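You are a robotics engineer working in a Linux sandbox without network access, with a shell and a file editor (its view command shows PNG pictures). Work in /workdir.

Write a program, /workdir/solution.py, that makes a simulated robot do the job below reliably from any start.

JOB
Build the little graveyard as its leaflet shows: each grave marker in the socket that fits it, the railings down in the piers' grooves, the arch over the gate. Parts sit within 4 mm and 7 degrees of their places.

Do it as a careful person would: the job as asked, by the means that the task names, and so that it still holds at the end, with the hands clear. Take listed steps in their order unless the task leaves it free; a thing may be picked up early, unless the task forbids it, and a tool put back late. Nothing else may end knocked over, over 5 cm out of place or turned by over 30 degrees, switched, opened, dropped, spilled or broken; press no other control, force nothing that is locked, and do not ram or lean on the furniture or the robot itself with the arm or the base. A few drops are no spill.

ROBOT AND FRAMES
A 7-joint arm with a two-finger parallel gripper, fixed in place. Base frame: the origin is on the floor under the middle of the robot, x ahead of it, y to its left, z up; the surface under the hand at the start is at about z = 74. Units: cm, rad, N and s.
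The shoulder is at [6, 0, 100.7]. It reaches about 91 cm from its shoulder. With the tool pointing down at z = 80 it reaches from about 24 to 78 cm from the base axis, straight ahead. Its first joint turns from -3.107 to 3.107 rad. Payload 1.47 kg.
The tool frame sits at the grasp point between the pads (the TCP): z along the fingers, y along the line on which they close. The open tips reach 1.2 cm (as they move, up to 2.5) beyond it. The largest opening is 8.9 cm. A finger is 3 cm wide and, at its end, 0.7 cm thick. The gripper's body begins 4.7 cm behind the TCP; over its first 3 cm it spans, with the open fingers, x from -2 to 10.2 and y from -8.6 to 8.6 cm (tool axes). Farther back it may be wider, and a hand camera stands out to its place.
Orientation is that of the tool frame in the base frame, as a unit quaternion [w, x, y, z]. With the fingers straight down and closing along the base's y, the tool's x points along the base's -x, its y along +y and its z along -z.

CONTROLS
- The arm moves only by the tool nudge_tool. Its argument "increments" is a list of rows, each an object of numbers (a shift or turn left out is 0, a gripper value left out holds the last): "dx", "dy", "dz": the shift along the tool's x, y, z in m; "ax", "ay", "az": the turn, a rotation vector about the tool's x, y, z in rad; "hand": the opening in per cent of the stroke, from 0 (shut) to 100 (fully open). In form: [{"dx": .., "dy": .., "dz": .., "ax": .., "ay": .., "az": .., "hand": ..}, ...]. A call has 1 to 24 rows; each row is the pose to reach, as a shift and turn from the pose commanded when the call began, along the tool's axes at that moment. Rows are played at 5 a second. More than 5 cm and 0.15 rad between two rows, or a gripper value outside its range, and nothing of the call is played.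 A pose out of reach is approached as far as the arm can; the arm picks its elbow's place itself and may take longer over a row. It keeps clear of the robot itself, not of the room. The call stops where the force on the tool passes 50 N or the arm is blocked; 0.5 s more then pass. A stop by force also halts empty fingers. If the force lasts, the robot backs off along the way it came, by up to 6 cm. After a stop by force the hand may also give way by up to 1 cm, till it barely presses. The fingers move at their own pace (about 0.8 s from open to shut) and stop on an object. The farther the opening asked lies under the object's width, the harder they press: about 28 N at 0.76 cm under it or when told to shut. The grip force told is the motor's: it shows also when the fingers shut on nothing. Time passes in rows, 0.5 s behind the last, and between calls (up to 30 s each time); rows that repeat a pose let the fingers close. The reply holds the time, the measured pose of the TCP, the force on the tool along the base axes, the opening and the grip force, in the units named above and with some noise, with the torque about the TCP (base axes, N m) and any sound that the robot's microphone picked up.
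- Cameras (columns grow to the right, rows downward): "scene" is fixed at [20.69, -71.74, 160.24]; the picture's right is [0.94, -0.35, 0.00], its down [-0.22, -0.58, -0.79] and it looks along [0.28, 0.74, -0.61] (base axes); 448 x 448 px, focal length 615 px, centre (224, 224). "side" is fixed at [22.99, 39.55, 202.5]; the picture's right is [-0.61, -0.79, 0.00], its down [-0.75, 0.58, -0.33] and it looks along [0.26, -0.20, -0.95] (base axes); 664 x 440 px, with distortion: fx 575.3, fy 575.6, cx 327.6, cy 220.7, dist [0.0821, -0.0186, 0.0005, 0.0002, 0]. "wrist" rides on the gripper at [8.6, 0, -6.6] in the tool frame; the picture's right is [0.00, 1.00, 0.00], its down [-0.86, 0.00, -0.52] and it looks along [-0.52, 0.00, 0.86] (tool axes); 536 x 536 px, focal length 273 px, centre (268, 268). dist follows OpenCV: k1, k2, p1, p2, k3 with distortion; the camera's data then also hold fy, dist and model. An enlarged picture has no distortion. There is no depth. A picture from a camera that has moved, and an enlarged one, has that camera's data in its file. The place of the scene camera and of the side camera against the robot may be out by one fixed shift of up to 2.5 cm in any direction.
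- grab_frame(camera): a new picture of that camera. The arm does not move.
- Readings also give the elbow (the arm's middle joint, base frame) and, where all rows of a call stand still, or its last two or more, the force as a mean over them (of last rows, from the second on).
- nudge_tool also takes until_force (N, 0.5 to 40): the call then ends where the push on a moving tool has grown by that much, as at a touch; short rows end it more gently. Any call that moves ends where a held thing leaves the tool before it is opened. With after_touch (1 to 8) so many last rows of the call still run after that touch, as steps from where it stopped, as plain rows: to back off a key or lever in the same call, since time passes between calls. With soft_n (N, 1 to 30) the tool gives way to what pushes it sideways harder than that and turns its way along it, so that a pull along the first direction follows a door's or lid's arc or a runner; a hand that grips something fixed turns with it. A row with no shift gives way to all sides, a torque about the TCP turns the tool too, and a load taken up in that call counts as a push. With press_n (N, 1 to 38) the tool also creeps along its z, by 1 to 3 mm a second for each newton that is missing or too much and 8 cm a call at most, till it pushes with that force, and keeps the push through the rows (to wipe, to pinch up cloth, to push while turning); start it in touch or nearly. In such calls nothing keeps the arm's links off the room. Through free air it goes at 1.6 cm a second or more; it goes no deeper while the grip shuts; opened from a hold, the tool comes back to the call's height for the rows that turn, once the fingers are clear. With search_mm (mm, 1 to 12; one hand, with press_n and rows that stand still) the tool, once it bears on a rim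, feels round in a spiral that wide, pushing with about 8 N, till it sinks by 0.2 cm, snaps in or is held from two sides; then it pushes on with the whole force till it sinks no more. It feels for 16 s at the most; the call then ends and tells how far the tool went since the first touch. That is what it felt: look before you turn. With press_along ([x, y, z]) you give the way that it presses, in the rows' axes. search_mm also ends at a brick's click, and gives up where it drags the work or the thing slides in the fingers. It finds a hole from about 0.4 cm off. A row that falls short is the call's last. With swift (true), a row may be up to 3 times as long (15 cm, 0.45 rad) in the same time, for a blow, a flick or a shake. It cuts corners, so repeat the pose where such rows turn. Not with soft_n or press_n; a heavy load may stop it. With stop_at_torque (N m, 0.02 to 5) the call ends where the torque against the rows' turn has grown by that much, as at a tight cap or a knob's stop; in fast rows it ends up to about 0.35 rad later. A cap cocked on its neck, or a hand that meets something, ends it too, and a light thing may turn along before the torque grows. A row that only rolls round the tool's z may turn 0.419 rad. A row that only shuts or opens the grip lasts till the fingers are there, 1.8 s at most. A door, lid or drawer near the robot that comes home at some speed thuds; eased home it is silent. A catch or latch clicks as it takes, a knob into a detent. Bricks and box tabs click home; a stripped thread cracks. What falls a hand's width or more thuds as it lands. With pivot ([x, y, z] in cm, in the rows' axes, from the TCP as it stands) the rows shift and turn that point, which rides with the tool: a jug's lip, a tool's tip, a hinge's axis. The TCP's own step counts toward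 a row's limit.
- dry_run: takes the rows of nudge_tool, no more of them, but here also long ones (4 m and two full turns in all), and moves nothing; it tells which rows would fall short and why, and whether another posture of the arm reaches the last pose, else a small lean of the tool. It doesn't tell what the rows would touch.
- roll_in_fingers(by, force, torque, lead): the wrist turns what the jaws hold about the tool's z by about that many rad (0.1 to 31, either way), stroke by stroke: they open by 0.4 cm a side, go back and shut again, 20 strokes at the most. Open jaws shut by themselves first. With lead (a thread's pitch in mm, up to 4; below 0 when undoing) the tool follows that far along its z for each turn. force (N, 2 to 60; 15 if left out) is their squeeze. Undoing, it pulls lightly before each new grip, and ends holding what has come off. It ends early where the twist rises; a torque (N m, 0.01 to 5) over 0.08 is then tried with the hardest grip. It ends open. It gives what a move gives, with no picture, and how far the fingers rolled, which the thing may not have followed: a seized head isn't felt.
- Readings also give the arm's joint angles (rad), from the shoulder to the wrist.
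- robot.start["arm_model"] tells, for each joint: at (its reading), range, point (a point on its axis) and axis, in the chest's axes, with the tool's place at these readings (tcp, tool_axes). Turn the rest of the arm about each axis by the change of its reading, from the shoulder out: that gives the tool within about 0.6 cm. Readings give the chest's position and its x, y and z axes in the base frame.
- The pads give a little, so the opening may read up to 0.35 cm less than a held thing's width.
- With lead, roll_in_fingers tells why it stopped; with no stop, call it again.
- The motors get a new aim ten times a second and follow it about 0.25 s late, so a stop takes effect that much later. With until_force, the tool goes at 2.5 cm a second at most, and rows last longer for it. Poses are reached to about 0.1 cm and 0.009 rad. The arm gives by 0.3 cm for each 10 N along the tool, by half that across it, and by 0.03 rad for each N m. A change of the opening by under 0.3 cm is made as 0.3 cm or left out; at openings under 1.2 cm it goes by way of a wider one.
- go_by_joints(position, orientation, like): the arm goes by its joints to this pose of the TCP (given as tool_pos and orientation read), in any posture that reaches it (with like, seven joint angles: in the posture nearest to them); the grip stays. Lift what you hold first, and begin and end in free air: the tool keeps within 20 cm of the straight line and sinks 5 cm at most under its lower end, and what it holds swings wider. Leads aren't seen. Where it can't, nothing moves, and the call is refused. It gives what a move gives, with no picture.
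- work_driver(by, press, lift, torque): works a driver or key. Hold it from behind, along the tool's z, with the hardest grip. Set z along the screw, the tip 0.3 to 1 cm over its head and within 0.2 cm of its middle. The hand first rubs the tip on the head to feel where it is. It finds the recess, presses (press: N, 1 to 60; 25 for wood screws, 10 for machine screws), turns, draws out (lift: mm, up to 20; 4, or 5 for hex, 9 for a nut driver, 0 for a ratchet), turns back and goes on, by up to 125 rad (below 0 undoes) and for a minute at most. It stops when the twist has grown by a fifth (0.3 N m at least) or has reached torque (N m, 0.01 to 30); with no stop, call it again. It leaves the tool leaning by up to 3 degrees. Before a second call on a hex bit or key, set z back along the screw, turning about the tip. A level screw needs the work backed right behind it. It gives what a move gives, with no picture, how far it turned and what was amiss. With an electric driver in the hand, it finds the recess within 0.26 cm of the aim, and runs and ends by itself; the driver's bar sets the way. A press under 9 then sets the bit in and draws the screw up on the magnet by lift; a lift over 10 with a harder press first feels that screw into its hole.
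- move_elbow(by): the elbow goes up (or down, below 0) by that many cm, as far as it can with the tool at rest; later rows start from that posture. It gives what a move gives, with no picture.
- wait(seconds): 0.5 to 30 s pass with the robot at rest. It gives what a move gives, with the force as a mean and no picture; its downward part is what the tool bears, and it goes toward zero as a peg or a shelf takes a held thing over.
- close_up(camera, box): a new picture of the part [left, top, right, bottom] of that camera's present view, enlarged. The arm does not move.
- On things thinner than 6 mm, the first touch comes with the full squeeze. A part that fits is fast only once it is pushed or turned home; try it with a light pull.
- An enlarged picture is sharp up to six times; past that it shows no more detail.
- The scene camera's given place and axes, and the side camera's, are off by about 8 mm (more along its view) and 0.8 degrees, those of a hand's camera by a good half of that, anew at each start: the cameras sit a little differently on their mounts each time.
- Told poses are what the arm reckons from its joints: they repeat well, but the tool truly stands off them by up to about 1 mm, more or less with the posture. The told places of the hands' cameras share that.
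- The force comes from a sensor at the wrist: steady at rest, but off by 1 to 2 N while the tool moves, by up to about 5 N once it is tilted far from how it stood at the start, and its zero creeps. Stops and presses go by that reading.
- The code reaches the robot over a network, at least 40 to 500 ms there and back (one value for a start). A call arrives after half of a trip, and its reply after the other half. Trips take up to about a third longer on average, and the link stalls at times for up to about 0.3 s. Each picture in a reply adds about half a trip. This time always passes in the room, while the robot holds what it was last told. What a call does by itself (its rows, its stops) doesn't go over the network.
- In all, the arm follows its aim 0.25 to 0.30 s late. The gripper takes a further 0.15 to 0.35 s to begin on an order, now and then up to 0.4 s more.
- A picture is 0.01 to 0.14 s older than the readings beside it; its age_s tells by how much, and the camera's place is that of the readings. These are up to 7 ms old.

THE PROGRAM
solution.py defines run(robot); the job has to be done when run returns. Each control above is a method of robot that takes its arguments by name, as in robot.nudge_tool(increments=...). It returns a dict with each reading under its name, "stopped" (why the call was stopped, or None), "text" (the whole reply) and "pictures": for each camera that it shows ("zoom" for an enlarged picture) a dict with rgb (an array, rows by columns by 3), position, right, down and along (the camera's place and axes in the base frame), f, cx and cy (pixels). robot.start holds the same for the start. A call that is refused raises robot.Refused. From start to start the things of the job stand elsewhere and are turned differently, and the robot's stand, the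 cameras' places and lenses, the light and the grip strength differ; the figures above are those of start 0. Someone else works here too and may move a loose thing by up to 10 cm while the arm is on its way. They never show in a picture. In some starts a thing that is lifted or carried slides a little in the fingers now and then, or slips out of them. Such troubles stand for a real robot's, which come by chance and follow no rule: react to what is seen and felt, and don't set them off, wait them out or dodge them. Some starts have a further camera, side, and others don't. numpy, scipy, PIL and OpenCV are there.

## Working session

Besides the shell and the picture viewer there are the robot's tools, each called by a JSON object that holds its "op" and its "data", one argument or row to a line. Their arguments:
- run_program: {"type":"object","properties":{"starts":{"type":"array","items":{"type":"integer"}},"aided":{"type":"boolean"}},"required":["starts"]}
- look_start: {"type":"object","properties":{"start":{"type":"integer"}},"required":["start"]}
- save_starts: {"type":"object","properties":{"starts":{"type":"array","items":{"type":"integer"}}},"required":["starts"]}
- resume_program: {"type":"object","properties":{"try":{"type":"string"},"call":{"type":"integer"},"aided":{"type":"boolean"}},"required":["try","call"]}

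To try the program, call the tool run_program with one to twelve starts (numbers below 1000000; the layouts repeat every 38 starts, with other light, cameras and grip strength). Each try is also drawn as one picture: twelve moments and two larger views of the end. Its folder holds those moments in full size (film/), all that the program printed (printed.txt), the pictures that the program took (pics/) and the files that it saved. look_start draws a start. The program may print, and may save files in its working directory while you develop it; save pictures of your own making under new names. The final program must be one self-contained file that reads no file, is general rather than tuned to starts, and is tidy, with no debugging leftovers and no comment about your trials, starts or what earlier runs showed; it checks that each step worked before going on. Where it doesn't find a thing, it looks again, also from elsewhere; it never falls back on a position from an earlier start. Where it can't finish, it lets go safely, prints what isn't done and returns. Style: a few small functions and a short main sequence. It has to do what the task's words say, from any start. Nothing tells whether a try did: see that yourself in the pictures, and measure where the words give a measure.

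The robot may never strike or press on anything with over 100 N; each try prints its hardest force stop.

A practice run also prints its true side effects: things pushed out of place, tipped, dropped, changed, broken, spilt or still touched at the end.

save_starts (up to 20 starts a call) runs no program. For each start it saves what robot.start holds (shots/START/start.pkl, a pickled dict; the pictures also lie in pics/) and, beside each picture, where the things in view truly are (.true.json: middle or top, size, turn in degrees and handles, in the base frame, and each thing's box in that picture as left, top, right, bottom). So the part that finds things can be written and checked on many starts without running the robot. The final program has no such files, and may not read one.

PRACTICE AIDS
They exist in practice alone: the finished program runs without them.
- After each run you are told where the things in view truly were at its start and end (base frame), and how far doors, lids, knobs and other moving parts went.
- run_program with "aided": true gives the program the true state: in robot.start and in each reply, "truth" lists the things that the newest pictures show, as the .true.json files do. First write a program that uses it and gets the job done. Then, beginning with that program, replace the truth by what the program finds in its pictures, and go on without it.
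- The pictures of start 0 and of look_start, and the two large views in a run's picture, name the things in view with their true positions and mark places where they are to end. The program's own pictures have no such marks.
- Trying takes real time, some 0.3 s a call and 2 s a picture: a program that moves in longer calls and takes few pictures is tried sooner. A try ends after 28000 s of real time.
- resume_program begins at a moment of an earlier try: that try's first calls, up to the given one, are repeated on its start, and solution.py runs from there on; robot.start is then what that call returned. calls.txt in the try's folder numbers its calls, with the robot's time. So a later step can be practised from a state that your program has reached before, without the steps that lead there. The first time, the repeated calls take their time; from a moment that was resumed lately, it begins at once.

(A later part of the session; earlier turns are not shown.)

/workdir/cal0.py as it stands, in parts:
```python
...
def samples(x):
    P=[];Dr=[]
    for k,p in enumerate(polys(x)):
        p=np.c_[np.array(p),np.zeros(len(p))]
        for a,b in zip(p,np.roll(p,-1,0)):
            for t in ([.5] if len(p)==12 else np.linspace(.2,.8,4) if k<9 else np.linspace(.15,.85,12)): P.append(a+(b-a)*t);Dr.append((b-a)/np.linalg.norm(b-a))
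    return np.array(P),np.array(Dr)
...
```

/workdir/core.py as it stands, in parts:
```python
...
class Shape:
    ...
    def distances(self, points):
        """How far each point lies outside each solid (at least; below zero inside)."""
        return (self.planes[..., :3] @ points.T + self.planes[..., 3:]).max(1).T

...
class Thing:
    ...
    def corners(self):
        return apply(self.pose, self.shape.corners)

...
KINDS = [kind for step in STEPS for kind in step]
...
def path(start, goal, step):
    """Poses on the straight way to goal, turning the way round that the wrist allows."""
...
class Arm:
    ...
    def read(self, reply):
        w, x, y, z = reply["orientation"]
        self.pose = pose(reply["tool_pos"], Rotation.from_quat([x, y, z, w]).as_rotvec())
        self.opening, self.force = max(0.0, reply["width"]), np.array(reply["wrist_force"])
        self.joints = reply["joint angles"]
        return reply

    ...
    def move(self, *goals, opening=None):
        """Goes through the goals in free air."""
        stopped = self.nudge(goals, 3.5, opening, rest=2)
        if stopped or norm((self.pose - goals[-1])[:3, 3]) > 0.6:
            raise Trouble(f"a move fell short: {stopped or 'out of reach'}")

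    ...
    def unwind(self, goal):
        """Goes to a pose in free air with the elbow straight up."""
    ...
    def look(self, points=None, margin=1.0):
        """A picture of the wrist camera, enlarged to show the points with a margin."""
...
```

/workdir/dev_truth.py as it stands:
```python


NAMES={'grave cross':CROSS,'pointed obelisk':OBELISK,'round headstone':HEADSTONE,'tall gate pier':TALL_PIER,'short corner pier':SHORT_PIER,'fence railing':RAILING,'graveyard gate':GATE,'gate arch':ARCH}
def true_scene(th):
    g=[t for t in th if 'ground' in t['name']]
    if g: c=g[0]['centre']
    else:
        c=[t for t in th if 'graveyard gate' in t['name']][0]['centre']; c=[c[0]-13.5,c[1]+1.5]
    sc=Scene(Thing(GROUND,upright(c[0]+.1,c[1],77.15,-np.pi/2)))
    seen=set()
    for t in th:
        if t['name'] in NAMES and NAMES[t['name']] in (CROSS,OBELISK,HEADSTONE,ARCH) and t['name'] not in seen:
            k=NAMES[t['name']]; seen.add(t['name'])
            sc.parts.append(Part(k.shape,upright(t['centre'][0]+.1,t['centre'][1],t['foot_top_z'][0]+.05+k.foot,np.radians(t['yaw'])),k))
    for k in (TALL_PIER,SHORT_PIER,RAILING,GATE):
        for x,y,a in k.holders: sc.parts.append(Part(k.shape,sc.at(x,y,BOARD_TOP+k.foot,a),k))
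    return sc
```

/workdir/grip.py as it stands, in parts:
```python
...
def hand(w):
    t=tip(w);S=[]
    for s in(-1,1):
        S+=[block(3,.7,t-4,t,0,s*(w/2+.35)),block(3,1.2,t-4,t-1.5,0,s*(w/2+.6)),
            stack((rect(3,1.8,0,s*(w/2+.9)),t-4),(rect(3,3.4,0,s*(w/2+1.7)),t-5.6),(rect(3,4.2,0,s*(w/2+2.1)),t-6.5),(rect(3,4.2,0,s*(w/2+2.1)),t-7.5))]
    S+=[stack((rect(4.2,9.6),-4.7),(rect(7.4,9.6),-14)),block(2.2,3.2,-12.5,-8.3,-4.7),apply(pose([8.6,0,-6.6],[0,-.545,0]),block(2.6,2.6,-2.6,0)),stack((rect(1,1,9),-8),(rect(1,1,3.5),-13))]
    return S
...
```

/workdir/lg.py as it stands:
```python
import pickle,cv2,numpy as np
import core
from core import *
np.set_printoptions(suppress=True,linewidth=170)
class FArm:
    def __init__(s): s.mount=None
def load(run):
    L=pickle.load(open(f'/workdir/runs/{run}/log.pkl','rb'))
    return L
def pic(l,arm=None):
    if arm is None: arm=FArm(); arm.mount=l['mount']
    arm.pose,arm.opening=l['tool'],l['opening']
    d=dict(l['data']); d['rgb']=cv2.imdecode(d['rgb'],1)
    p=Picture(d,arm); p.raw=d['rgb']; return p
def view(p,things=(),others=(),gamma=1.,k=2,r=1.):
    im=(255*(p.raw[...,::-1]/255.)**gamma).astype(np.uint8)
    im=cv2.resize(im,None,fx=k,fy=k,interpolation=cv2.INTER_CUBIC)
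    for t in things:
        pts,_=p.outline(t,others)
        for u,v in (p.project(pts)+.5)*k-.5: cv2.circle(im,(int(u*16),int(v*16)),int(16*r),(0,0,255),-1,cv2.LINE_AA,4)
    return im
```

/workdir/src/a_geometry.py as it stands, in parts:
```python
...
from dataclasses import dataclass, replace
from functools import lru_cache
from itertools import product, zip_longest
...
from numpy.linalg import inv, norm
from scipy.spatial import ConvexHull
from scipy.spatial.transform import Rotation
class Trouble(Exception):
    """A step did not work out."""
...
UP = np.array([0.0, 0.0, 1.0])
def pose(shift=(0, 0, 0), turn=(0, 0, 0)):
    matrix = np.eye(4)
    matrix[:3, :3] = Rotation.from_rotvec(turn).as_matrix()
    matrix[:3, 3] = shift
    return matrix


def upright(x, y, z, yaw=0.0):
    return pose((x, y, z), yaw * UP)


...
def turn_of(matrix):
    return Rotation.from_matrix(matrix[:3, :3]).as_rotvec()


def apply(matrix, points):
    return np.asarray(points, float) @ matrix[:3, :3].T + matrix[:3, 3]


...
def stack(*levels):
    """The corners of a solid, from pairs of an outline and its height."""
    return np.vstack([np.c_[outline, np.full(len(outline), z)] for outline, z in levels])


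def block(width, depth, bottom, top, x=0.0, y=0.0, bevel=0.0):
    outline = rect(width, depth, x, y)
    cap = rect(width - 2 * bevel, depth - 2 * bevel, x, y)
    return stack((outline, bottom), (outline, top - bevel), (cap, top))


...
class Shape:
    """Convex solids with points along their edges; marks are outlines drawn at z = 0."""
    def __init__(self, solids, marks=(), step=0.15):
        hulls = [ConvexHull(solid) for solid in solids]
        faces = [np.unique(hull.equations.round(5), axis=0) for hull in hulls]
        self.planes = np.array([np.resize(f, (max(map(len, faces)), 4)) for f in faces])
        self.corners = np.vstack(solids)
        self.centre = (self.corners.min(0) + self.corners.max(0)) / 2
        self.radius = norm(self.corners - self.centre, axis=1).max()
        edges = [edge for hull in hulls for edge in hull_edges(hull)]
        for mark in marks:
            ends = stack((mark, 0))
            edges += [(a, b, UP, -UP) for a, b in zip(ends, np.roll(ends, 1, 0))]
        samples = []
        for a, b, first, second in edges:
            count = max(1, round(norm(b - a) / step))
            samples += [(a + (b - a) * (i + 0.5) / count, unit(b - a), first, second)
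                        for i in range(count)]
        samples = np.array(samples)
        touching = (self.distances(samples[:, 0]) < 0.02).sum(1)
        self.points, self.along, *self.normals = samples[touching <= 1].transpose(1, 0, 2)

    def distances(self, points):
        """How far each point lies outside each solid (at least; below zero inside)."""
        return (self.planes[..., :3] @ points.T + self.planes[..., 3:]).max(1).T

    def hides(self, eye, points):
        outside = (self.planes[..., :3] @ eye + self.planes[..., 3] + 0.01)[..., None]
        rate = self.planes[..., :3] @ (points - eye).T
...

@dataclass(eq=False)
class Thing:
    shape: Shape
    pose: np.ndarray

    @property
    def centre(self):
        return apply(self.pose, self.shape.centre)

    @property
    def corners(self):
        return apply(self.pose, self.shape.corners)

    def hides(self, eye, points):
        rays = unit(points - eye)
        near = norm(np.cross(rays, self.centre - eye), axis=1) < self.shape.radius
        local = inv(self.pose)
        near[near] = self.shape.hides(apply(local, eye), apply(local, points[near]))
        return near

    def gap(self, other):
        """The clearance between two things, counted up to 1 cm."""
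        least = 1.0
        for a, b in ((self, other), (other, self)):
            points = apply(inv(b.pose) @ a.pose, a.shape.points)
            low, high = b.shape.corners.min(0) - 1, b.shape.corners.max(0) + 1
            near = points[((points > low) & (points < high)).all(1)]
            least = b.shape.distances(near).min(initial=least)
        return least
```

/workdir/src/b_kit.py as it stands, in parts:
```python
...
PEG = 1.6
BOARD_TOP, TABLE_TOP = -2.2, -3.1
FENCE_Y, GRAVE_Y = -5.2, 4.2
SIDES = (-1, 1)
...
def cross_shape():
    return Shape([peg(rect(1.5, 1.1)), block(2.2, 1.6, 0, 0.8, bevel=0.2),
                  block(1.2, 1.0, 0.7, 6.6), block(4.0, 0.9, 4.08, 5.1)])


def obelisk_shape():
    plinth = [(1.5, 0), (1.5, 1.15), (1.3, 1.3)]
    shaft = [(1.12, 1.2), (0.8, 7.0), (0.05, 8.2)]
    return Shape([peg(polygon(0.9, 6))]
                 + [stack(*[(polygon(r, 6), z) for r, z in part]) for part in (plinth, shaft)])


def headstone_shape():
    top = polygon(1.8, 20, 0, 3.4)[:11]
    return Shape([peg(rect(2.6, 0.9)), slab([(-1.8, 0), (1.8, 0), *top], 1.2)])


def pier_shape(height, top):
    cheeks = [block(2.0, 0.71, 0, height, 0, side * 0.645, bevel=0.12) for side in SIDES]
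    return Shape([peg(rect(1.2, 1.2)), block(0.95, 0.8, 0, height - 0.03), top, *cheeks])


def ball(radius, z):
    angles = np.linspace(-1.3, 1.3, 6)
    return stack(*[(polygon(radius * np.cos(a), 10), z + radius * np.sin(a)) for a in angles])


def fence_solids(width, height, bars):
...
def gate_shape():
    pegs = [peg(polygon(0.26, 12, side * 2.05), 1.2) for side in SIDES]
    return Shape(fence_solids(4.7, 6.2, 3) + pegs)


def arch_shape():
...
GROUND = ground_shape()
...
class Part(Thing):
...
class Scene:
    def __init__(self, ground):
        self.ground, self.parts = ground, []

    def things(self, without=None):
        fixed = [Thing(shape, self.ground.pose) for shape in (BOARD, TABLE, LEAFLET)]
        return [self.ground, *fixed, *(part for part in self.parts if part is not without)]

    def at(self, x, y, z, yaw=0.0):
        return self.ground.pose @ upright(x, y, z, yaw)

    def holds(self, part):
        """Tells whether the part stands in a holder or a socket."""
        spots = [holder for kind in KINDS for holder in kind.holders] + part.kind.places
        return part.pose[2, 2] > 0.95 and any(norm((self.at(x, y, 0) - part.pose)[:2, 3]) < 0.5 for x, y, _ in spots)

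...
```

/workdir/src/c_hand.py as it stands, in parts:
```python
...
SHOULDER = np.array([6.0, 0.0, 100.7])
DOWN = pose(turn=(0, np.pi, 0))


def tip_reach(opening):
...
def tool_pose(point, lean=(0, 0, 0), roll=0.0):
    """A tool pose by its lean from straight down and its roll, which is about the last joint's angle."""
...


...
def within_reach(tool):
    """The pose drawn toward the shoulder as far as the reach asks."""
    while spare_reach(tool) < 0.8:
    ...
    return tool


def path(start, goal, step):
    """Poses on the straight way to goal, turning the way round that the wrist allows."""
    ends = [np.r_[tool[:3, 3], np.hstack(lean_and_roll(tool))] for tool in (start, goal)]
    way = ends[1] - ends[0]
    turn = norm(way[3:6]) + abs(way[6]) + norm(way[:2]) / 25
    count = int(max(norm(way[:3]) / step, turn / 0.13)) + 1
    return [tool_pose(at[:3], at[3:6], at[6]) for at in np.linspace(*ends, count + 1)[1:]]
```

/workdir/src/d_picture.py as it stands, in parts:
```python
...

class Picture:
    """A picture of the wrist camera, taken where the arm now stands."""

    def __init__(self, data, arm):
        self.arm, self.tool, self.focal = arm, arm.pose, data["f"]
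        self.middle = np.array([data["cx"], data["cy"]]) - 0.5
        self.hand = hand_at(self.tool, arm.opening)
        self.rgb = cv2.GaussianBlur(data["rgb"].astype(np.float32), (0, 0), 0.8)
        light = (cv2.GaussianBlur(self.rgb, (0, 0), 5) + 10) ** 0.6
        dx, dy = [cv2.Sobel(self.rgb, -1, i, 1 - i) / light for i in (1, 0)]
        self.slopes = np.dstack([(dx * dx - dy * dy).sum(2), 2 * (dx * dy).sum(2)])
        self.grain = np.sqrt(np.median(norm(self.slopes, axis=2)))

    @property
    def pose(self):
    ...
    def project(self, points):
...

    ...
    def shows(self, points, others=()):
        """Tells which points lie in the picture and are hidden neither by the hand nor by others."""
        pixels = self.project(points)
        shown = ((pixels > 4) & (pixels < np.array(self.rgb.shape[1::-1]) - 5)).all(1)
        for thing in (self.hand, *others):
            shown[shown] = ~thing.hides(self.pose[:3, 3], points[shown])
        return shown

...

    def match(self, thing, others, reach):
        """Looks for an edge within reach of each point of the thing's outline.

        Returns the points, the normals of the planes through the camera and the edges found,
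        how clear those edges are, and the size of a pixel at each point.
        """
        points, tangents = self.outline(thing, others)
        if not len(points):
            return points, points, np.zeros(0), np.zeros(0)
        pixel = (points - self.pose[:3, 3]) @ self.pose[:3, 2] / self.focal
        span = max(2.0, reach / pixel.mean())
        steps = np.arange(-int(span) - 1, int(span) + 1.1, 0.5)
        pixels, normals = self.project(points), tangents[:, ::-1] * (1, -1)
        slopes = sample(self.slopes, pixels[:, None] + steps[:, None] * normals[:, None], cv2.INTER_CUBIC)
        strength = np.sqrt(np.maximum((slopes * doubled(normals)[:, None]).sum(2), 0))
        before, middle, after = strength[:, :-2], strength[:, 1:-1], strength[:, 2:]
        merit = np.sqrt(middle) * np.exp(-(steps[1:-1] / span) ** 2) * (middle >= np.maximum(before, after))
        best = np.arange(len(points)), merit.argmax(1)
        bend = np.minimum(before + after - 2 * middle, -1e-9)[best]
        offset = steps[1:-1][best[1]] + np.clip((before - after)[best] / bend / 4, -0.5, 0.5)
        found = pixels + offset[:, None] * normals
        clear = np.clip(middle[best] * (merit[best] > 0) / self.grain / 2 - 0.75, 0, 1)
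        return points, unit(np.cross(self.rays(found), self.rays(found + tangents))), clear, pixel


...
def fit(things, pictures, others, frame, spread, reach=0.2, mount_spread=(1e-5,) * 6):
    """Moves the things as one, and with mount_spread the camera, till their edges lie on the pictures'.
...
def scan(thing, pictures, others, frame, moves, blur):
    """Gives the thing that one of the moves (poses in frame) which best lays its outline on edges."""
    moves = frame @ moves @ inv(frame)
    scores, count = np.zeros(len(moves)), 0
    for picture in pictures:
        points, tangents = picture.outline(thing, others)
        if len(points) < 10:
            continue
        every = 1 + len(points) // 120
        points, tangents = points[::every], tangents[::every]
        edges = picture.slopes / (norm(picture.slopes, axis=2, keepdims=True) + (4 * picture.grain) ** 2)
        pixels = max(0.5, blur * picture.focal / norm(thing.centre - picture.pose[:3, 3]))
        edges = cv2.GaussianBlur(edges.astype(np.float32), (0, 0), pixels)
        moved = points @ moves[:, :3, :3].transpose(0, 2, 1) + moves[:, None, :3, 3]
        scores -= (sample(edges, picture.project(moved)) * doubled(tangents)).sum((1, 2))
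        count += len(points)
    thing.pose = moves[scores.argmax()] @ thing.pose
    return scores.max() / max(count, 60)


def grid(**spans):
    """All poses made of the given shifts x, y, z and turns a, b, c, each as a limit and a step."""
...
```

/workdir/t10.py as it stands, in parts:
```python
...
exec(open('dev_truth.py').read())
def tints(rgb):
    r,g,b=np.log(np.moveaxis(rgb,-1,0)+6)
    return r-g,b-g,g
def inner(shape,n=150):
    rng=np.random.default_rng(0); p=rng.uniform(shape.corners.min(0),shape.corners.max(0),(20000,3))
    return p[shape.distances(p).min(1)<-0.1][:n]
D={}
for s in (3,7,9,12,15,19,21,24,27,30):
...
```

View /workdir/v/a.png

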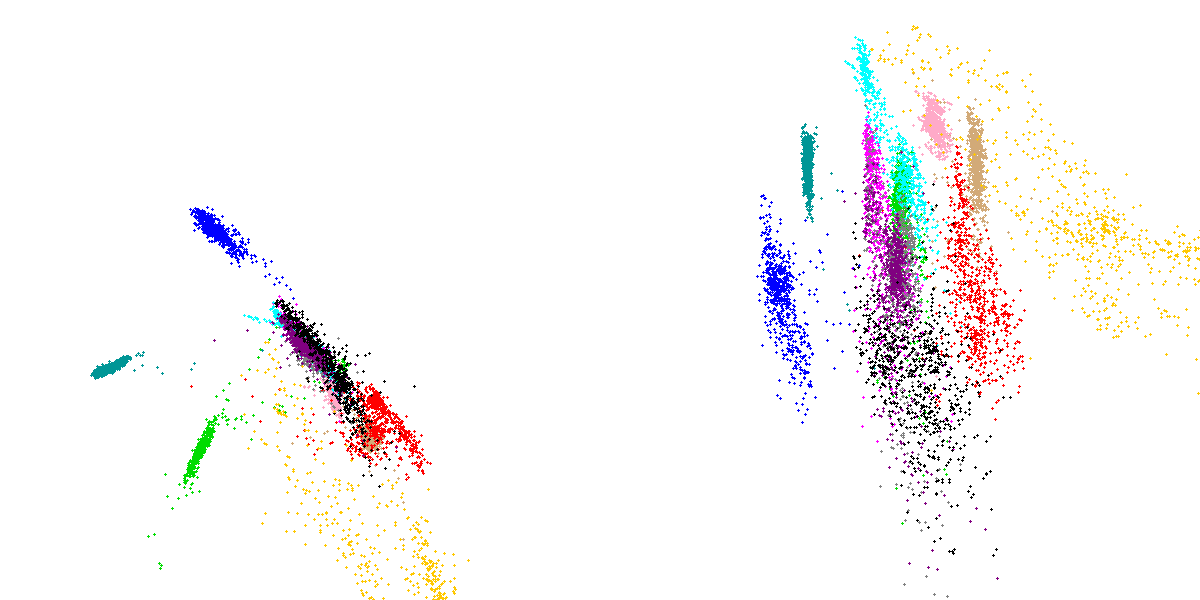

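```bash
cd /workdir; cat > /tmp/a.py <<'E'
import sys; sys.path.insert(0,'/workdir')
from core import *
np.set_printoptions(suppress=True,precision=2)
for k in KINDS:
    sh=k.shape
    g=np.mgrid[-5:5:0.2,-2:2:0.1,-2:10:0.2].reshape(3,-1).T+.05
    w=g[sh.distances(g).min(1)<0].mean(0)
    h=ConvexHull(sh.corners)
    print(k.name,w,sh.points.mean(0),sh.centre)
    for pl in np.unique(h.equations.round(3),axis=0):
        on=abs(sh.corners@pl[:3]+pl[3])<0.02
        foot=w-(w@pl[:3]+pl[3])*pl[:3]
        if (h.equations[:,:3]@foot+h.equations[:,3]).max()<0.004: print('    ',pl, 'height',round(-(w@pl[:3]+pl[3]),2))
E
python /tmp/a.py
```

```text
cross [-0.03 -0.01  2.36] [0.  0.  2.2] [0.  0.  2.5]
     [-0.98 -0.   -0.21 -1.07] height 1.55
     [-0.   -1.    0.05 -0.83] height 0.7
     [-0.  -0.  -1.  -1.6] height 3.96
     [-0.  -0.   1.  -6.6] height 4.24
     [ 0.    1.    0.05 -0.83] height 0.72
     [ 0.98  0.   -0.21 -1.07] height 1.61
obelisk [-0.    0.    2.33] [-0.    0.    2.41] [0.  0.  3.3]
     [-0.86 -0.5   0.1  -1.41] height 1.17
     [-0.86  0.5   0.1  -1.41] height 1.17
     [-0.   -0.99  0.1  -1.41] height 1.17
     [-0.   0.  -1.  -1.6] height 3.93
     [ 0.  -0.   1.  -8.2] height 5.87
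     [ 0.    0.99  0.1  -1.41] height 1.17
     [ 0.86 -0.5   0.1  -1.41] height 1.17
     [ 0.86  0.5   0.1  -1.41] height 1.17
headstone [-0.02  0.    1.96] [-0.   -0.    1.62] [0.  0.  1.8]
     [-1.  -0.  -0.  -1.8] height 1.78
     [-0.16 -0.    0.99 -5.14] height 3.2
     [ 0.  -1.  -0.  -0.6] height 0.6
     [-0.  -0.  -1.  -1.6] height 3.56
     [-0.   1.   0.  -0.6] height 0.6
     [ 0.16 -0.    0.99 -5.14] height 3.2
     [ 1.   0.   0.  -1.8] height 1.82
tall pier [-0.03  0.    3.93] [0.   0.   4.16] [0.   0.   3.85]
     [-1.  0.  0. -1.] height 0.97
     [ 0. -1.  0. -1.] height 1.0
     [-0.  -0.  -1.  -1.6] height 5.53
     [ 0.   0.   1.  -9.3] height 5.37
     [-0.  1. -0. -1.] height 1.0
     [ 1.  0.  0. -1.] height 1.03
short pier [-0.03  0.    2.53] [0.   0.   3.29] [0.   0.   2.53]
     [-1. -0.  0. -1.] height 0.97
     [ 0. -1.  0. -1.] height 1.0
     [-0.  -0.  -1.  -1.6] height 4.13
     [-0.    0.    1.   -6.66] height 4.13
     [ 0.  1.  0. -1.] height 1.0
     [ 1.  0.  0. -1.] height 1.03
railing [ 0.03 -0.02  2.69] [-0.   -0.    2.83] [0.   0.   2.65]
     [-1.    0.   -0.   -3.25] height 3.28
     [ 0.   -1.    0.   -0.25] height 0.23
     [ 0.  0. -1. -0.] height 2.69
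     [ 0.    0.    1.   -5.31] height 2.62
     [ 0.    1.    0.   -0.25] height 0.27
     [ 1.   -0.   -0.   -3.25] height 3.22
gate [ 0.18 -0.02  2.94] [0.   0.   2.66] [0.   0.   2.65]
     [-1.    0.   -0.   -2.35] height 2.53
     [ 0.   -1.    0.   -0.26] height 0.23
     [-0.   0.  -1.  -1.2] height 4.14
     [ 0.    0.    1.   -6.51] height 3.57
     [ 0.    1.    0.   -0.26] height 0.28
     [ 0.26  0.    0.97 -6.57] height 3.69
     [ 1.   -0.    0.   -2.35] height 2.17
arch [-0.02  0.    2.49] [0.   0.   2.49] [0.   0.   3.19]
     [-0.78  0.    0.63 -4.95] height 3.36
     [-0.21  0.    0.98 -6.4 ] height 3.96
     [ 0.   -1.    0.08 -1.09] height 0.89
     [-0. -0. -1. -0.] height 2.49
     [-0.   -0.    1.   -6.38] height 3.89
     [ 0.    1.    0.08 -1.09] height 0.89
     [ 0.21  0.    0.98 -6.4 ] height 3.97
     [ 0.78  0.    0.63 -4.95] height 3.4
```

```bash
cd /workdir; python - <<'E'
s=open('src/b_kit.py').read()
a=s.index('@dataclass(eq=False)\nclass Kind'); b=s.index('STEPS = ')
s=s[:a]+'''@dataclass(eq=False)
class Kind:
    name: str
    shape: Shape
    colour: list    # the ranges of its tints, counted from those of the grass
    symmetry: int   # so many turns about z look the same
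    sides: list     # the directions in which it can lie on a level top
    places: list    # where it is built in: x, y, z on the ground
    holders: list   # where the board has a holder for it: x, y, yaw
    entries: list   # the heights above its place at which it meets a guide
    grips: list     # the fingers' closing direction, the width there, and the point x, y, z

    @property
    def foot(self):
        return -self.shape.corners[:, 2].min()


BROWN = [(0.33, 0.7), (-0.12, 0.2), (-1.3, -0.12)]
BLUE = [(-0.2, 0.2), (0.45, 0.9), (-1.5, 0.5)]
GREY = [(0.12, 0.38), (0.21, 0.48), (-1.6, 1.0)]
BLACK = [(0.1, 0.5), (0.04, 0.5), (-2.5, -0.45)]
GOLD = [(0.15, 0.9), (-1.5, -0.1), (-1.0, 1.0)]
ACROSS, LENGTHWISE = np.pi / 2, 0.0
FLAT, EDGE = (0, 1, 0), (1, 0, 0)

CROSS = Kind("cross", cross_shape(), BROWN, 2, [(0, 1, 0.05), (1, 0, -0.21)],
             [(7.8, GRAVE_Y, 0)], [(22.5, -4.5, 0)], [PEG],
             [(ACROSS, 1.0, (0, 0, 4.7)), (LENGTHWISE, 4.0, (0, 0, 4.6))])
OBELISK = Kind("obelisk", obelisk_shape(), BLUE, 6, [(0, 1, 0.1)],
               [(0, GRAVE_Y, 0)], [(-19.5, 4.5, np.pi / 6)], [PEG],
               [(ACROSS + k * np.pi / 3, 1.7, (0, 0, 5.0)) for k in range(3)])
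HEADSTONE = Kind("headstone", headstone_shape(), GREY, 2, [FLAT, EDGE],
                 [(-7.8, GRAVE_Y, 0)], [(27.5, 4.0, ACROSS)], [PEG],
                 [(ACROSS, 1.2, (0, 0, 3.4)), (LENGTHWISE, 3.6, (0, 0, 2.8))])
TALL_PIER = Kind("tall pier", pier_shape(8.5, block(0.8, 0.8, 8.4, 9.3, bevel=0.15)), GREY, 2, [FLAT, EDGE],
                 [(side * 3.6, FENCE_Y, 0) for side in SIDES], [(-28.5, 5, ACROSS), (18.5, 4.5, 0)], [PEG],
                 [(ACROSS, 2.0, (0, 0, 6.8)), (LENGTHWISE, 2.0, (0, 0, 6.8))])
SHORT_PIER = Kind("short pier", pier_shape(5.8, ball(0.48, 6.2)), GREY, 2, [FLAT, EDGE],
                  [(side * 11.2, FENCE_Y, 0) for side in SIDES], [(-28, -4, ACROSS), (-20.5, -4.5, 0)], [PEG],
                  [(ACROSS, 2.0, (0, 0, 4.3)), (LENGTHWISE, 2.0, (0, 0, 4.3))])
RAILING = Kind("railing", Shape(fence_solids(6.5, 5.0, 5)), BLACK, 2, [FLAT],
               [(side * 7.4, FENCE_Y, 0) for side in SIDES], [(-21.5, 13.5, 0), (-9.5, 13.5, 0)], [8.5, 5.8],
               [(ACROSS, 0.5, (x, 0, 3.9)) for x in (0, -0.6, 0.6)])
GATE = Kind("gate", gate_shape(), GOLD, 2, [FLAT],
            [(0, FENCE_Y, 0)], [(1.5, 13.5, 0)], [8.5, 1.2],
            [(ACROSS, 0.5, (0, 0, 4.9))])
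ARCH = Kind("arch", arch_shape(), GREY, 2, [(0, 1, 0.08)],
            [(0, FENCE_Y, 8.5)], [], [0.8],
            [(ACROSS, 1.4, (x, 0, z)) for x, z in ((0, 4.4), (-1.4, 4.2), (1.4, 4.2))])
'''+s[b:]
s=s.replace('''    def __init__(self, ground):
        self.ground, self.parts = ground, []
''','''    def __init__(self, ground, grass=None):
        self.ground, self.grass, self.parts = ground, grass, []
''')
s=s.replace('''    def holds(self, part):''','''    def floor(self, point):
        """The height of the level top under a point."""
        x, y, _ = apply(inv(self.ground.pose), point)
        level = 0 if abs(x) < 13 and abs(y) < 8 else BOARD_TOP if abs(x) < 33 and -9 < y < 21 else TABLE_TOP
        return self.ground.pose[2, 3] + level

    def lacks(self, kind):
        return len(kind.places) > sum(part.kind is kind for part in self.parts)

    def holds(self, part):''')
open('src/b_kit.py','w').write(s)

s=open('src/d_picture.py').read()
s=s.replace('''        self.grain = np.sqrt(np.median(norm(self.slopes, axis=2)))
''','''        self.grain = np.sqrt(np.median(norm(self.slopes, axis=2)))
        self.tints, self.blurred = tints(self.rgb), {}
''')
s=s.replace('''class Picture:''','''def tints(rgb):
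    """Red and blue against green, and the brightness, all as logarithms."""
    red, green, blue = np.log(np.moveaxis(rgb, -1, 0) + 6)
    return np.stack([red - green, blue - green, green], -1)


class Picture:''')
s=s.replace('''    def match(self''','''    def edges(self, blur):
        """The edges' directions, of one strength and blurred by so many pixels."""
        if blur not in self.blurred:
            edges = self.slopes / (norm(self.slopes, axis=2, keepdims=True) + (4 * self.grain) ** 2)
            self.blurred[blur] = cv2.GaussianBlur(edges.astype(np.float32), (0, 0), blur)
        return self.blurred[blur]

    def match(self''')
s=s.replace('''        edges = picture.slopes / (norm(picture.slopes, axis=2, keepdims=True) + (4 * picture.grain) ** 2)
        pixels = max(0.5, blur * picture.focal / norm(thing.centre - picture.pose[:3, 3]))
        edges = cv2.GaussianBlur(edges.astype(np.float32), (0, 0), pixels)
''','''        edges = picture.edges(max(1, round(2 * blur * picture.focal / norm(thing.centre - picture.pose[:3, 3]))) / 2)
''')
open('src/d_picture.py','w').write(s)

s=open('src/a_geometry.py').read()
s=s.replace('''        self.points, self.along, *self.normals = samples[touching <= 1].transpose(1, 0, 2)
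''','''        self.points, self.along, *self.normals = samples[touching <= 1].transpose(1, 0, 2)

    @cached_property
    def core(self):
        """Points spread through the inside."""
        points = np.random.default_rng(0).uniform(self.corners.min(0), self.corners.max(0), (2000, 3))
        return points[self.distances(points).min(1) < -0.08][:150]
''').replace('from functools import lru_cache','from functools import cached_property, lru_cache')
open('src/a_geometry.py','w').write(s)
E
cat > src/g_find.py <<'E'
# ---------------------------------------------------------------- finding the ground and the parts

GROUND_HEIGHT = 74 - TABLE_TOP
CALIBRATION = [(32, -1.6, (0, 0, 0)), (32, 0, (0, 0, 0)), (32, 1.6, (0, 0, 0)),
               (24, 1.6, (0.3, -0.2, 0)), (24, 0, (0, -0.3, 0)), (24, -1.6, (0.3, 0, 0))]


def grass_patch(picture):
    """The largest patch of grass colour: its pose as the ground's, its two sides and its tints."""
    red, blue, _ = np.moveaxis(picture.tints, -1, 0)
    mask = ((red < 0.02) & (blue < -0.25) & (red - blue > 0.1)).astype(np.uint8)
    mask = cv2.morphologyEx(mask, cv2.MORPH_OPEN, np.ones((5, 5)))
    patches = cv2.findContours(mask, cv2.RETR_EXTERNAL, cv2.CHAIN_APPROX_SIMPLE)[0]
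    if not patches:
        raise Trouble("no grass shows")
    rays, eye = picture.rays(max(patches, key=cv2.contourArea)[:, 0]), picture.pose[:3, 3]
    points = eye + rays * (GROUND_HEIGHT - eye[2]) / np.minimum(rays[:, 2:], -0.2)
    middle, sides, angle = cv2.minAreaRect(points[:, :2].astype(np.float32))
    yaw = np.radians(angle + 90 * (sides[0] < sides[1]))
    return upright(*middle, GROUND_HEIGHT, yaw), sorted(sides), np.median(picture.tints[mask > 0], axis=0)


def spot_ground(arm, direction):
    """Looks for the ground in that direction from the robot; returns the scene."""
    target = np.array([56 * np.cos(direction), 56 * np.sin(direction), GROUND_HEIGHT])
    for distance in (44, 36):
        arm.unwind(viewpoint(target, distance, 0))
        picture = arm.look()
        place, sides, grass = grass_patch(picture)
        target = place[:3, 3]
    if not np.allclose(sides, (16, 26), rtol=0.2):
        raise Trouble("the ground does not show")
    ways = [Thing(GROUND, place @ upright(0, 0, 0, yaw)) for yaw in (0, np.pi)]
    moves = grid(x=(1, 0.1), y=(1, 0.1), z=(2, 0.5), c=(0.03, 0.015))
    return Scene(max(ways, key=lambda way: scan(way, [picture], [], place, moves, 0.1)), grass)


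def calibrate(arm, ground):
    """Measures the ground from all sides, and with it where the camera sits on the hand."""
    pictures, rows, seen = [], [], []
    for view in CALIBRATION:
        arm.move(viewpoint(ground.pose[:3, 3], *view))
        picture, copy = arm.look(ground.corners), replace(ground)
        scan(copy, [picture], [], ground.pose, grid(x=(2.8, 0.2), y=(2.8, 0.2), z=(1.2, 0.4)), 0.15)
        fit([copy], [picture], [], ground.pose, (1, 1, 1, 0.01, 0.01, 0.03), 0.4)
        pictures.append(picture)
        rows.append(np.c_[np.eye(3), -picture.pose[:3, :3]])
        seen.append(copy.pose[:3, 3] - ground.pose[:3, 3])
    shifts = np.linalg.lstsq(np.vstack(rows), np.concatenate(seen), rcond=None)[0]
    ground.pose, arm.mount = pose(shifts[:3]) @ ground.pose, arm.mount @ pose(shifts[3:])
    for reach in (0.8, 0.2):
        share = fit([ground], pictures, [], ground.pose, (1, 1, 1, 1e-4, 1e-4, 0.05), reach, (0.5,) * 3 + (0.01,) * 3)
    if share < 0.65:
        raise Trouble("the ground could not be measured")


def coloured(scene, kind, pictures, points, others):
    """For each point, the share of the pictures that show it in the kind's colour."""
    low, high = np.transpose(kind.colour) + scene.grass
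    votes, views = np.zeros(len(points)), np.full(len(points), 0.5)
    for picture in pictures:
        shown = picture.shows(points, others)
        u, v = picture.project(points[shown]).round().astype(int).T
        votes[shown] += ((picture.tints[v, u] > low) & (picture.tints[v, u] < high)).all(1)
        views += shown
    return votes / views


def spots(scene, kind, pictures):
    """The middles of the lumps of space that show in the kind's colour, the largest first."""
    cells = np.moveaxis(np.mgrid[-40:40:0.5, -28:23:0.5, TABLE_TOP + 0.3:3:0.6], 0, -1)
    points = apply(scene.ground.pose, cells)
    filled = np.zeros(cells.shape[:3], bool)
    filled.flat = coloured(scene, kind, pictures, points.reshape(-1, 3), None) > 0.3
    filled[filled] = coloured(scene, kind, pictures, points[filled], scene.things()) > 0.55
    labels, count = ndimage.label(ndimage.binary_dilation(filled))
    lumps = [points[filled & (labels == label)] for label in range(1, count + 1)]
    return [lump.mean(0) for lump in sorted(lumps, key=len, reverse=True)[:4] if len(lump) > 5]


def resting_poses(scene, kind, spot):
    """Yields a part's poses, standing and lying and turned all ways, at a spot."""
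    for side in (-UP, *kind.sides):
        lie = pose(turn=Rotation.align_vectors([-UP], [side])[0].as_rotvec())
        lie = pose((*-apply(lie, kind.shape.core.mean(0))[:2], -apply(lie, kind.shape.corners)[:, 2].min())) @ lie
        for yaw in np.arange(0, 2 * np.pi / (kind.symmetry if side[2] == -1 else 1) - 0.01, np.pi / 6):
            yield upright(*spot[:2], scene.floor(spot), yaw) @ lie


def measure(scene, part, pictures, spread):
    """Fits a part to the pictures; tells from 0 to 1 how well its outline and colour show."""
    others = scene.things(part)
    share = fit([part], pictures, others, pose(part.centre), spread, 0.2)
    colour = coloured(scene, part.kind, pictures, apply(part.pose, part.shape.core), others)
    return share * min(1.0, colour.mean() / 0.5)


def search(scene, kind, pictures, spot):
    """The part of that kind which best explains what shows at a spot, and how well."""
    nearest = sorted((p for p in pictures if p.shows(spot[None])[0]), key=lambda p: norm(p.pose[:3, 3] - spot))[:4]
    others = [thing for thing in scene.things() if norm(thing.centre - spot) < thing.shape.radius + 12]
    guesses = [Part(kind.shape, place, kind) for place in resting_poses(scene, kind, spot)]
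    moves = grid(x=(1.5, 0.3), y=(1.5, 0.3), c=(0.18, 0.18))
    guesses.sort(key=lambda guess: -scan(guess, nearest, others, pose(guess.centre), moves, 0.2))
    found = []
    for guess in guesses[:3]:
        scan(guess, nearest, others, pose(guess.centre), grid(x=(0.2, 0.1), y=(0.2, 0.1), c=(0.2, 0.04)), 0.1)
        found.append((measure(scene, guess, pictures, (0.3, 0.3, 0.1, 0.02, 0.02, 0.1)), guess))
    return max(found, key=lambda entry: entry[0])


E
python - <<'E'
s=open('/workdir/src/c_hand.py').read()
s=s.replace('''def path(start''','''def viewpoint(target, distance, roll, lean=(0, 0, 0)):
    """A tool pose from which the wrist camera looks at target."""
    return within_reach(tool_pose(target, lean, roll) @ pose(-CAMERA - distance * GAZE))


def path(start''').replace('''DOWN = pose(turn=(0, np.pi, 0))
''','''DOWN = pose(turn=(0, np.pi, 0))
CAMERA, GAZE = np.array([8.6, 0, -6.6]), np.array([-0.52, 0, 0.86])
''')
open('/workdir/src/c_hand.py','w').write(s)
s=open('/workdir/src/d_picture.py').read()
s=s.replace('''        for thing in (self.hand, *others):''','''        for thing in () if others is None else (self.hand, *others):''')
open('/workdir/src/d_picture.py','w').write(s)
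s=open('/workdir/src/a_geometry.py').read()
s=s.replace('from scipy.spatial import ConvexHull','from scipy import ndimage\nfrom scipy.spatial import ConvexHull')
open('/workdir/src/a_geometry.py','w').write(s)
E
./build.sh
cat > t11.py <<'E'
from lg import *
import time,sys
exec(open('dev_truth.py').read())
for s in map(int,sys.argv[1:]):
    L=load(f'011_start{s}'); arm=FArm(); gp,arm.mount=pickle.load(open(f'/tmp/cal{s}.pkl','rb'))
    P=[pic(l,arm) for l in L[7:]]
    T=true_scene(L[0]['truth'])
    sc=Scene(Thing(GROUND,gp),grass_patch(pic(L[2],arm))[2]); t0=time.time()
    print('--',s,sc.grass.round(2))
    for k in KINDS:
        out=[]
        for pl in [sc.at(x,y,BOARD_TOP+k.foot,a) for x,y,a in k.holders]+[sc.at(*p) for p in k.places]:
            p=Part(k.shape,pl,k); m=measure(sc,p,P,(.1,.1,.1,.01,.01,.03)); out.append(round(float(m),2))
            if m>.5: sc.parts.append(p)
        print(k.name,out,end='; ')
    print(round(time.time()-t0,1))
    for k in KINDS:
        if sc.lacks(k):
            t0=time.time(); S=spots(sc,k,P); t1=time.time()
            tp=[p for p in T.parts if p.kind is k][0]
            R=[search(sc,k,P,sp) for sp in S]
            print('  ',k.name,[(round(float(m),2),round(float(norm((p.centre-tp.centre)[:2])),1)) for m,p in R],end=' ')
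            m,p=max(R,key=lambda e:e[0]); sc.parts.append(p)
            d=inv(tp.pose)@p.pose; print('err',d[:3,3].round(2),np.degrees(turn_of(d)).round(),'t',round(t1-t0,1),round(time.time()-t1,1))
E
(python t11.py 3 7 9 12 15 > o1.txt 2>&1 &  python t11.py 19 21 24 27 30 > o2.txt 2>&1; wait); cat o1.txt o2.txt
```

```text
-- 3 [-0.17 -0.49  4.81]
cross [0.05, 0.0]; obelisk [0.0, 0.0]; headstone [0.02, 0.01]; tall pier [0.74, 0.81, 0.0, 0.0]; short pier [0.73, 0.76, 0.0, 0.0]; railing [0.63, 0.65, 0.0, 0.0]; gate [0.71, 0.0]; arch [0.0]; 4.3
   cross [(0.07, 53.6), (0.76, 0.1), (0.06, 52.5), (0.01, 46.1)] err [-0.09 -0.01 -0.06] [ -0.   1. 180.] t 1.3 4.2
   obelisk [(0.68, 0.1)] err [ 0.03 -0.11 -0.05] [ -0.   0. 179.] t 0.6 0.7
   headstone [(0.36, 12.8), (0.44, 0.2), (0.37, 13.6), (0.26, 29.7)] err [-0.05 -0.16 -0.69] [ 0. -0. 14.] t 1.0 3.5
   arch [(0.25, 23.4), (0.76, 0.1), (0.04, 14.4), (0.18, 15.9)] err [ 0.09 -0.05 -0.05] [-0.  0. -0.] t 0.8 4.0
-- 7 [-0.15 -0.5   4.52]
cross [0.06, 0.0]; obelisk [0.0, 0.0]; headstone [0.08, 0.01]; tall pier [0.75, 0.81, 0.0, 0.0]; short pier [0.73, 0.78, 0.0, 0.0]; railing [0.65, 0.61, 0.0, 0.0]; gate [0.69, 0.0]; arch [0.0]; 4.3
   cross [(0.04, 58.0), (0.25, 60.4), (0.04, 52.2), (0.12, 72.7)] err [56.18 22.3  -0.09] [ 0. -1. 52.] t 0.7 3.7
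   obelisk [(0.73, 0.1)] err [-0.08  0.01 -0.13] [ 0. -0.  1.] t 0.5 1.0
   headstone [(0.35, 8.8), (0.33, 35.3), (0.39, 11.4), (0.0, 67.0)] err [4.4  9.36 0.1 ] [-93.  49.  94.] t 0.7 3.4
   arch [(0.23, 19.4), (0.1, 22.1), (0.78, 0.1), (0.0, 61.2)] err [-0.02 -0.1  -0.13] [ -0.  -0. 180.] t 1.0 3.6
-- 9 [-0.19 -0.48  4.75]
cross [0.07, 0.0]; obelisk [0.05, 0.0]; headstone [0.02, 0.02]; tall pier [0.73, 0.81, 0.0, 0.0]; short pier [0.71, 0.76, 0.0, 0.0]; railing [0.65, 0.61, 0.0, 0.0]; gate [0.71, 0.0]; arch [0.0]; 4.5
   cross [(0.11, 52.6), (0.06, 49.4), (0.75, 0.1), (0.01, 39.8)] err [-0.04 -0.08 -0.09] [   0.   -1. -179.] t 0.7 4.2
   obelisk [(0.67, 0.1)] err [-0.01 -0.13 -0.01] [  -0.   -0. -180.] t 0.5 0.8
   headstone [(0.38, 17.2), (0.39, 27.8), (0.77, 0.1), (0.17, 39.5)] err [-0.04  0.05 -0.06] [   0.   -0. -179.] t 1.0 3.9
   arch [(0.25, 39.5), (0.75, 0.1), (0.01, 26.0), (0.09, 20.9)] err [-0.12 -0.02 -0.  ] [   0.    0. -180.] t 0.8 4.3
-- 12 [-0.14 -0.51  4.82]
cross [0.06, 0.0]; obelisk [0.03, 0.0]; headstone [0.02, 0.01]; tall pier [0.74, 0.76, 0.0, 0.0]; short pier [0.72, 0.76, 0.0, 0.0]; railing [0.58, 0.57, 0.0, 0.0]; gate [0.66, 0.0]; arch [0.0]; 4.6
   cross [(0.05, 32.3), (0.07, 26.0), (0.08, 31.9), (0.07, 21.3)] err [ 22.7  -22.31   1.01] [ 1.  1. 40.] t 0.8 4.5
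   obelisk [(0.66, 0.1)] err [-0.1   0.02 -0.19] [ 0.  0. -0.] t 0.5 0.8
   headstone [(0.35, 20.3), (0.4, 14.7), (0.71, 0.0), (0.18, 22.3)] err [-0.04 -0.02  0.02] [-0.  2. -1.] t 0.9 3.8
   arch [(0.22, 32.3), (0.72, 0.1), (0.06, 16.8), (0.01, 26.3)] err [-0.01 -0.04 -0.16] [  0.  -0. 180.] t 0.8 4.1
-- 15 [-0.11 -0.49  4.85]
cross [0.05, 0.01]; obelisk [0.0, 0.0]; headstone [0.03, 0.01]; tall pier [0.76, 0.83, 0.0, 0.0]; short pier [0.76, 0.74, 0.0, 0.0]; railing [0.6, 0.62, 0.0, 0.0]; gate [0.72, 0.0]; arch [0.0]; 4.3
   cross [(0.07, 37.9), (0.79, 0.1), (0.06, 30.2), (0.15, 39.8)] err [0.11 0.04 0.02] [   0.    0. -180.] t 0.7 3.6
   obelisk [(0.67, 0.1)] err [-0.13 -0.07  0.03] [-0.  0. 60.] t 0.3 0.5
   headstone [(0.34, 22.5), (0.41, 9.9), (0.73, 0.1), (0.23, 37.9)] err [-0.05 -0.13 -0.04] [  -0.    0. -180.] t 1.2 2.0
   arch [(0.26, 27.8), (0.8, 0.1), (0.08, 29.1), (0.02, 48.8)] err [0.11 0.07 0.05] [-0.  0. -0.] t 0.5 2.5
-- 19 [-0.19 -0.47  4.62]
cross [0.06, 0.0]; obelisk [0.7, 0.0]; headstone [0.04, 0.02]; tall pier [0.77, 0.8, 0.0, 0.0]; short pier [0.72, 0.77, 0.01, 0.0]; railing [0.64, 0.62, 0.0, 0.0]; gate [0.7, 0.0]; arch [0.0]; 4.4
   cross [(0.1, 58.1), (0.75, 0.1), (0.03, 56.8), (0.02, 63.2)] err [-2.41  0.06  0.63] [ 0. 77.  1.] t 1.3 3.3
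   headstone [(0.3, 18.3), (0.45, 29.3), (0.28, 19.4), (0.79, 0.1)] err [ 0.    0.06 -0.07] [-0.  0. -0.] t 1.0 3.9
   arch [(0.24, 46.9), (0.72, 0.1), (0.14, 13.2), (0.07, 23.6)] err [ 0.02  0.07 -0.05] [-0.  0. -0.] t 0.8 4.5
-- 21 [-0.16 -0.48  4.6 ]
cross [0.06, 0.0]; obelisk [0.05, 0.0]; headstone [0.02, 0.01]; tall pier [0.73, 0.82, 0.0, 0.0]; short pier [0.78, 0.77, 0.0, 0.0]; railing [0.69, 0.65, 0.01, 0.0]; gate [0.74, 0.0]; arch [0.0]; 4.3
   cross [(0.04, 38.1), (0.82, 0.1), (0.05, 32.3), (0.04, 26.2)] err [ 0.04 -0.08 -0.07] [  0.   1. 180.] t 0.6 4.2
   obelisk [(0.67, 0.1)] err [-0.11 -0.07 -0.04] [-0. -0. 60.] t 0.5 1.1
   headstone [(0.39, 17.4), (0.82, 0.1), (0.43, 14.0), (0.35, 19.3)] err [ 0.06  0.09 -0.1 ] [0. 0. 0.] t 0.9 3.6
   arch [(0.23, 24.2), (0.78, 0.1), (0.18, 10.7), (0.05, 14.8)] err [ 0.09  0.07 -0.04] [0. 0. 1.] t 0.7 4.0
-- 24 [-0.2  -0.44  4.69]
cross [0.05, 0.0]; obelisk [0.65, 0.0]; headstone [0.02, 0.01]; tall pier [0.72, 0.78, 0.0, 0.0]; short pier [0.7, 0.75, 0.0, 0.0]; railing [0.59, 0.57, 0.0, 0.0]; gate [0.7, 0.0]; arch [0.0]; 4.5
   cross [(0.68, 0.1), (0.0, 73.4), (0.02, 59.2), (0.02, 15.3)] err [ 0.06  0.06 -0.2 ] [ 0. -0.  0.] t 0.4 3.9
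   headstone [(0.31, 18.9), (0.36, 14.2), (0.74, 0.1), (0.19, 47.5)] err [-0.04 -0.06 -0.16] [ -0.  -0. 179.] t 0.9 3.7
   arch [(0.22, 31.2), (0.74, 0.1), (0.19, 33.6), (0.08, 27.0)] err [-0.01  0.11 -0.22] [0. 0. 0.] t 0.8 4.5
-- 27 [-0.16 -0.47  4.65]
cross [0.04, 0.0]; obelisk [0.0, 0.0]; headstone [0.06, 0.01]; tall pier [0.73, 0.78, 0.0, 0.0]; short pier [0.72, 0.75, 0.0, 0.0]; railing [0.67, 0.62, 0.0, 0.0]; gate [0.69, 0.0]; arch [0.0]; 4.3
   cross [(0.05, 54.4), (0.12, 46.6), (0.07, 56.2), (0.77, 0.1)] err [ 0.07  0.05 -0.09] [   0.    0. -180.] t 0.7 4.4
   obelisk [(0.65, 0.1)] err [ 0.08 -0.02 -0.08] [  -0.   -0. -180.] t 0.3 0.9
   headstone [(0.07, 11.8), (0.28, 20.6), (0.73, 0.1), (0.33, 39.7)] err [ 0.09  0.01 -0.06] [   0.    0. -179.] t 0.8 4.0
   arch [(0.06, 28.7), (0.24, 6.1), (0.18, 24.1), (0.0, 57.4)] err [-5.27  3.14 -0.03] [   1.    0. -101.] t 0.8 3.9
-- 30 [-0.16 -0.5   4.59]
cross [0.04, 0.0]; obelisk [0.66, 0.0]; headstone [0.02, 0.01]; tall pier [0.66, 0.79, 0.0, 0.0]; short pier [0.71, 0.74, 0.0, 0.0]; railing [0.61, 0.6, 0.0, 0.0]; gate [0.67, 0.0]; arch [0.0]; 4.1
   cross [(0.77, 0.1), (0.01, 23.4), (0.12, 43.1), (0.03, 31.6)] err [-0.01  0.09 -0.26] [ 0.  0. -0.] t 0.5 4.3
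   headstone [(0.39, 18.7), (0.36, 17.9), (0.77, 0.1), (0.2, 37.7)] err [-0.12  0.08 -0.2 ] [-0.  0.  0.] t 0.9 2.5
   arch [(0.26, 31.6), (0.74, 0.1), (0.02, 21.5), (0.01, 52.8)] err [ 0.03  0.1  -0.15] [  -0.   -0. -180.] t 1.3 2.3
```

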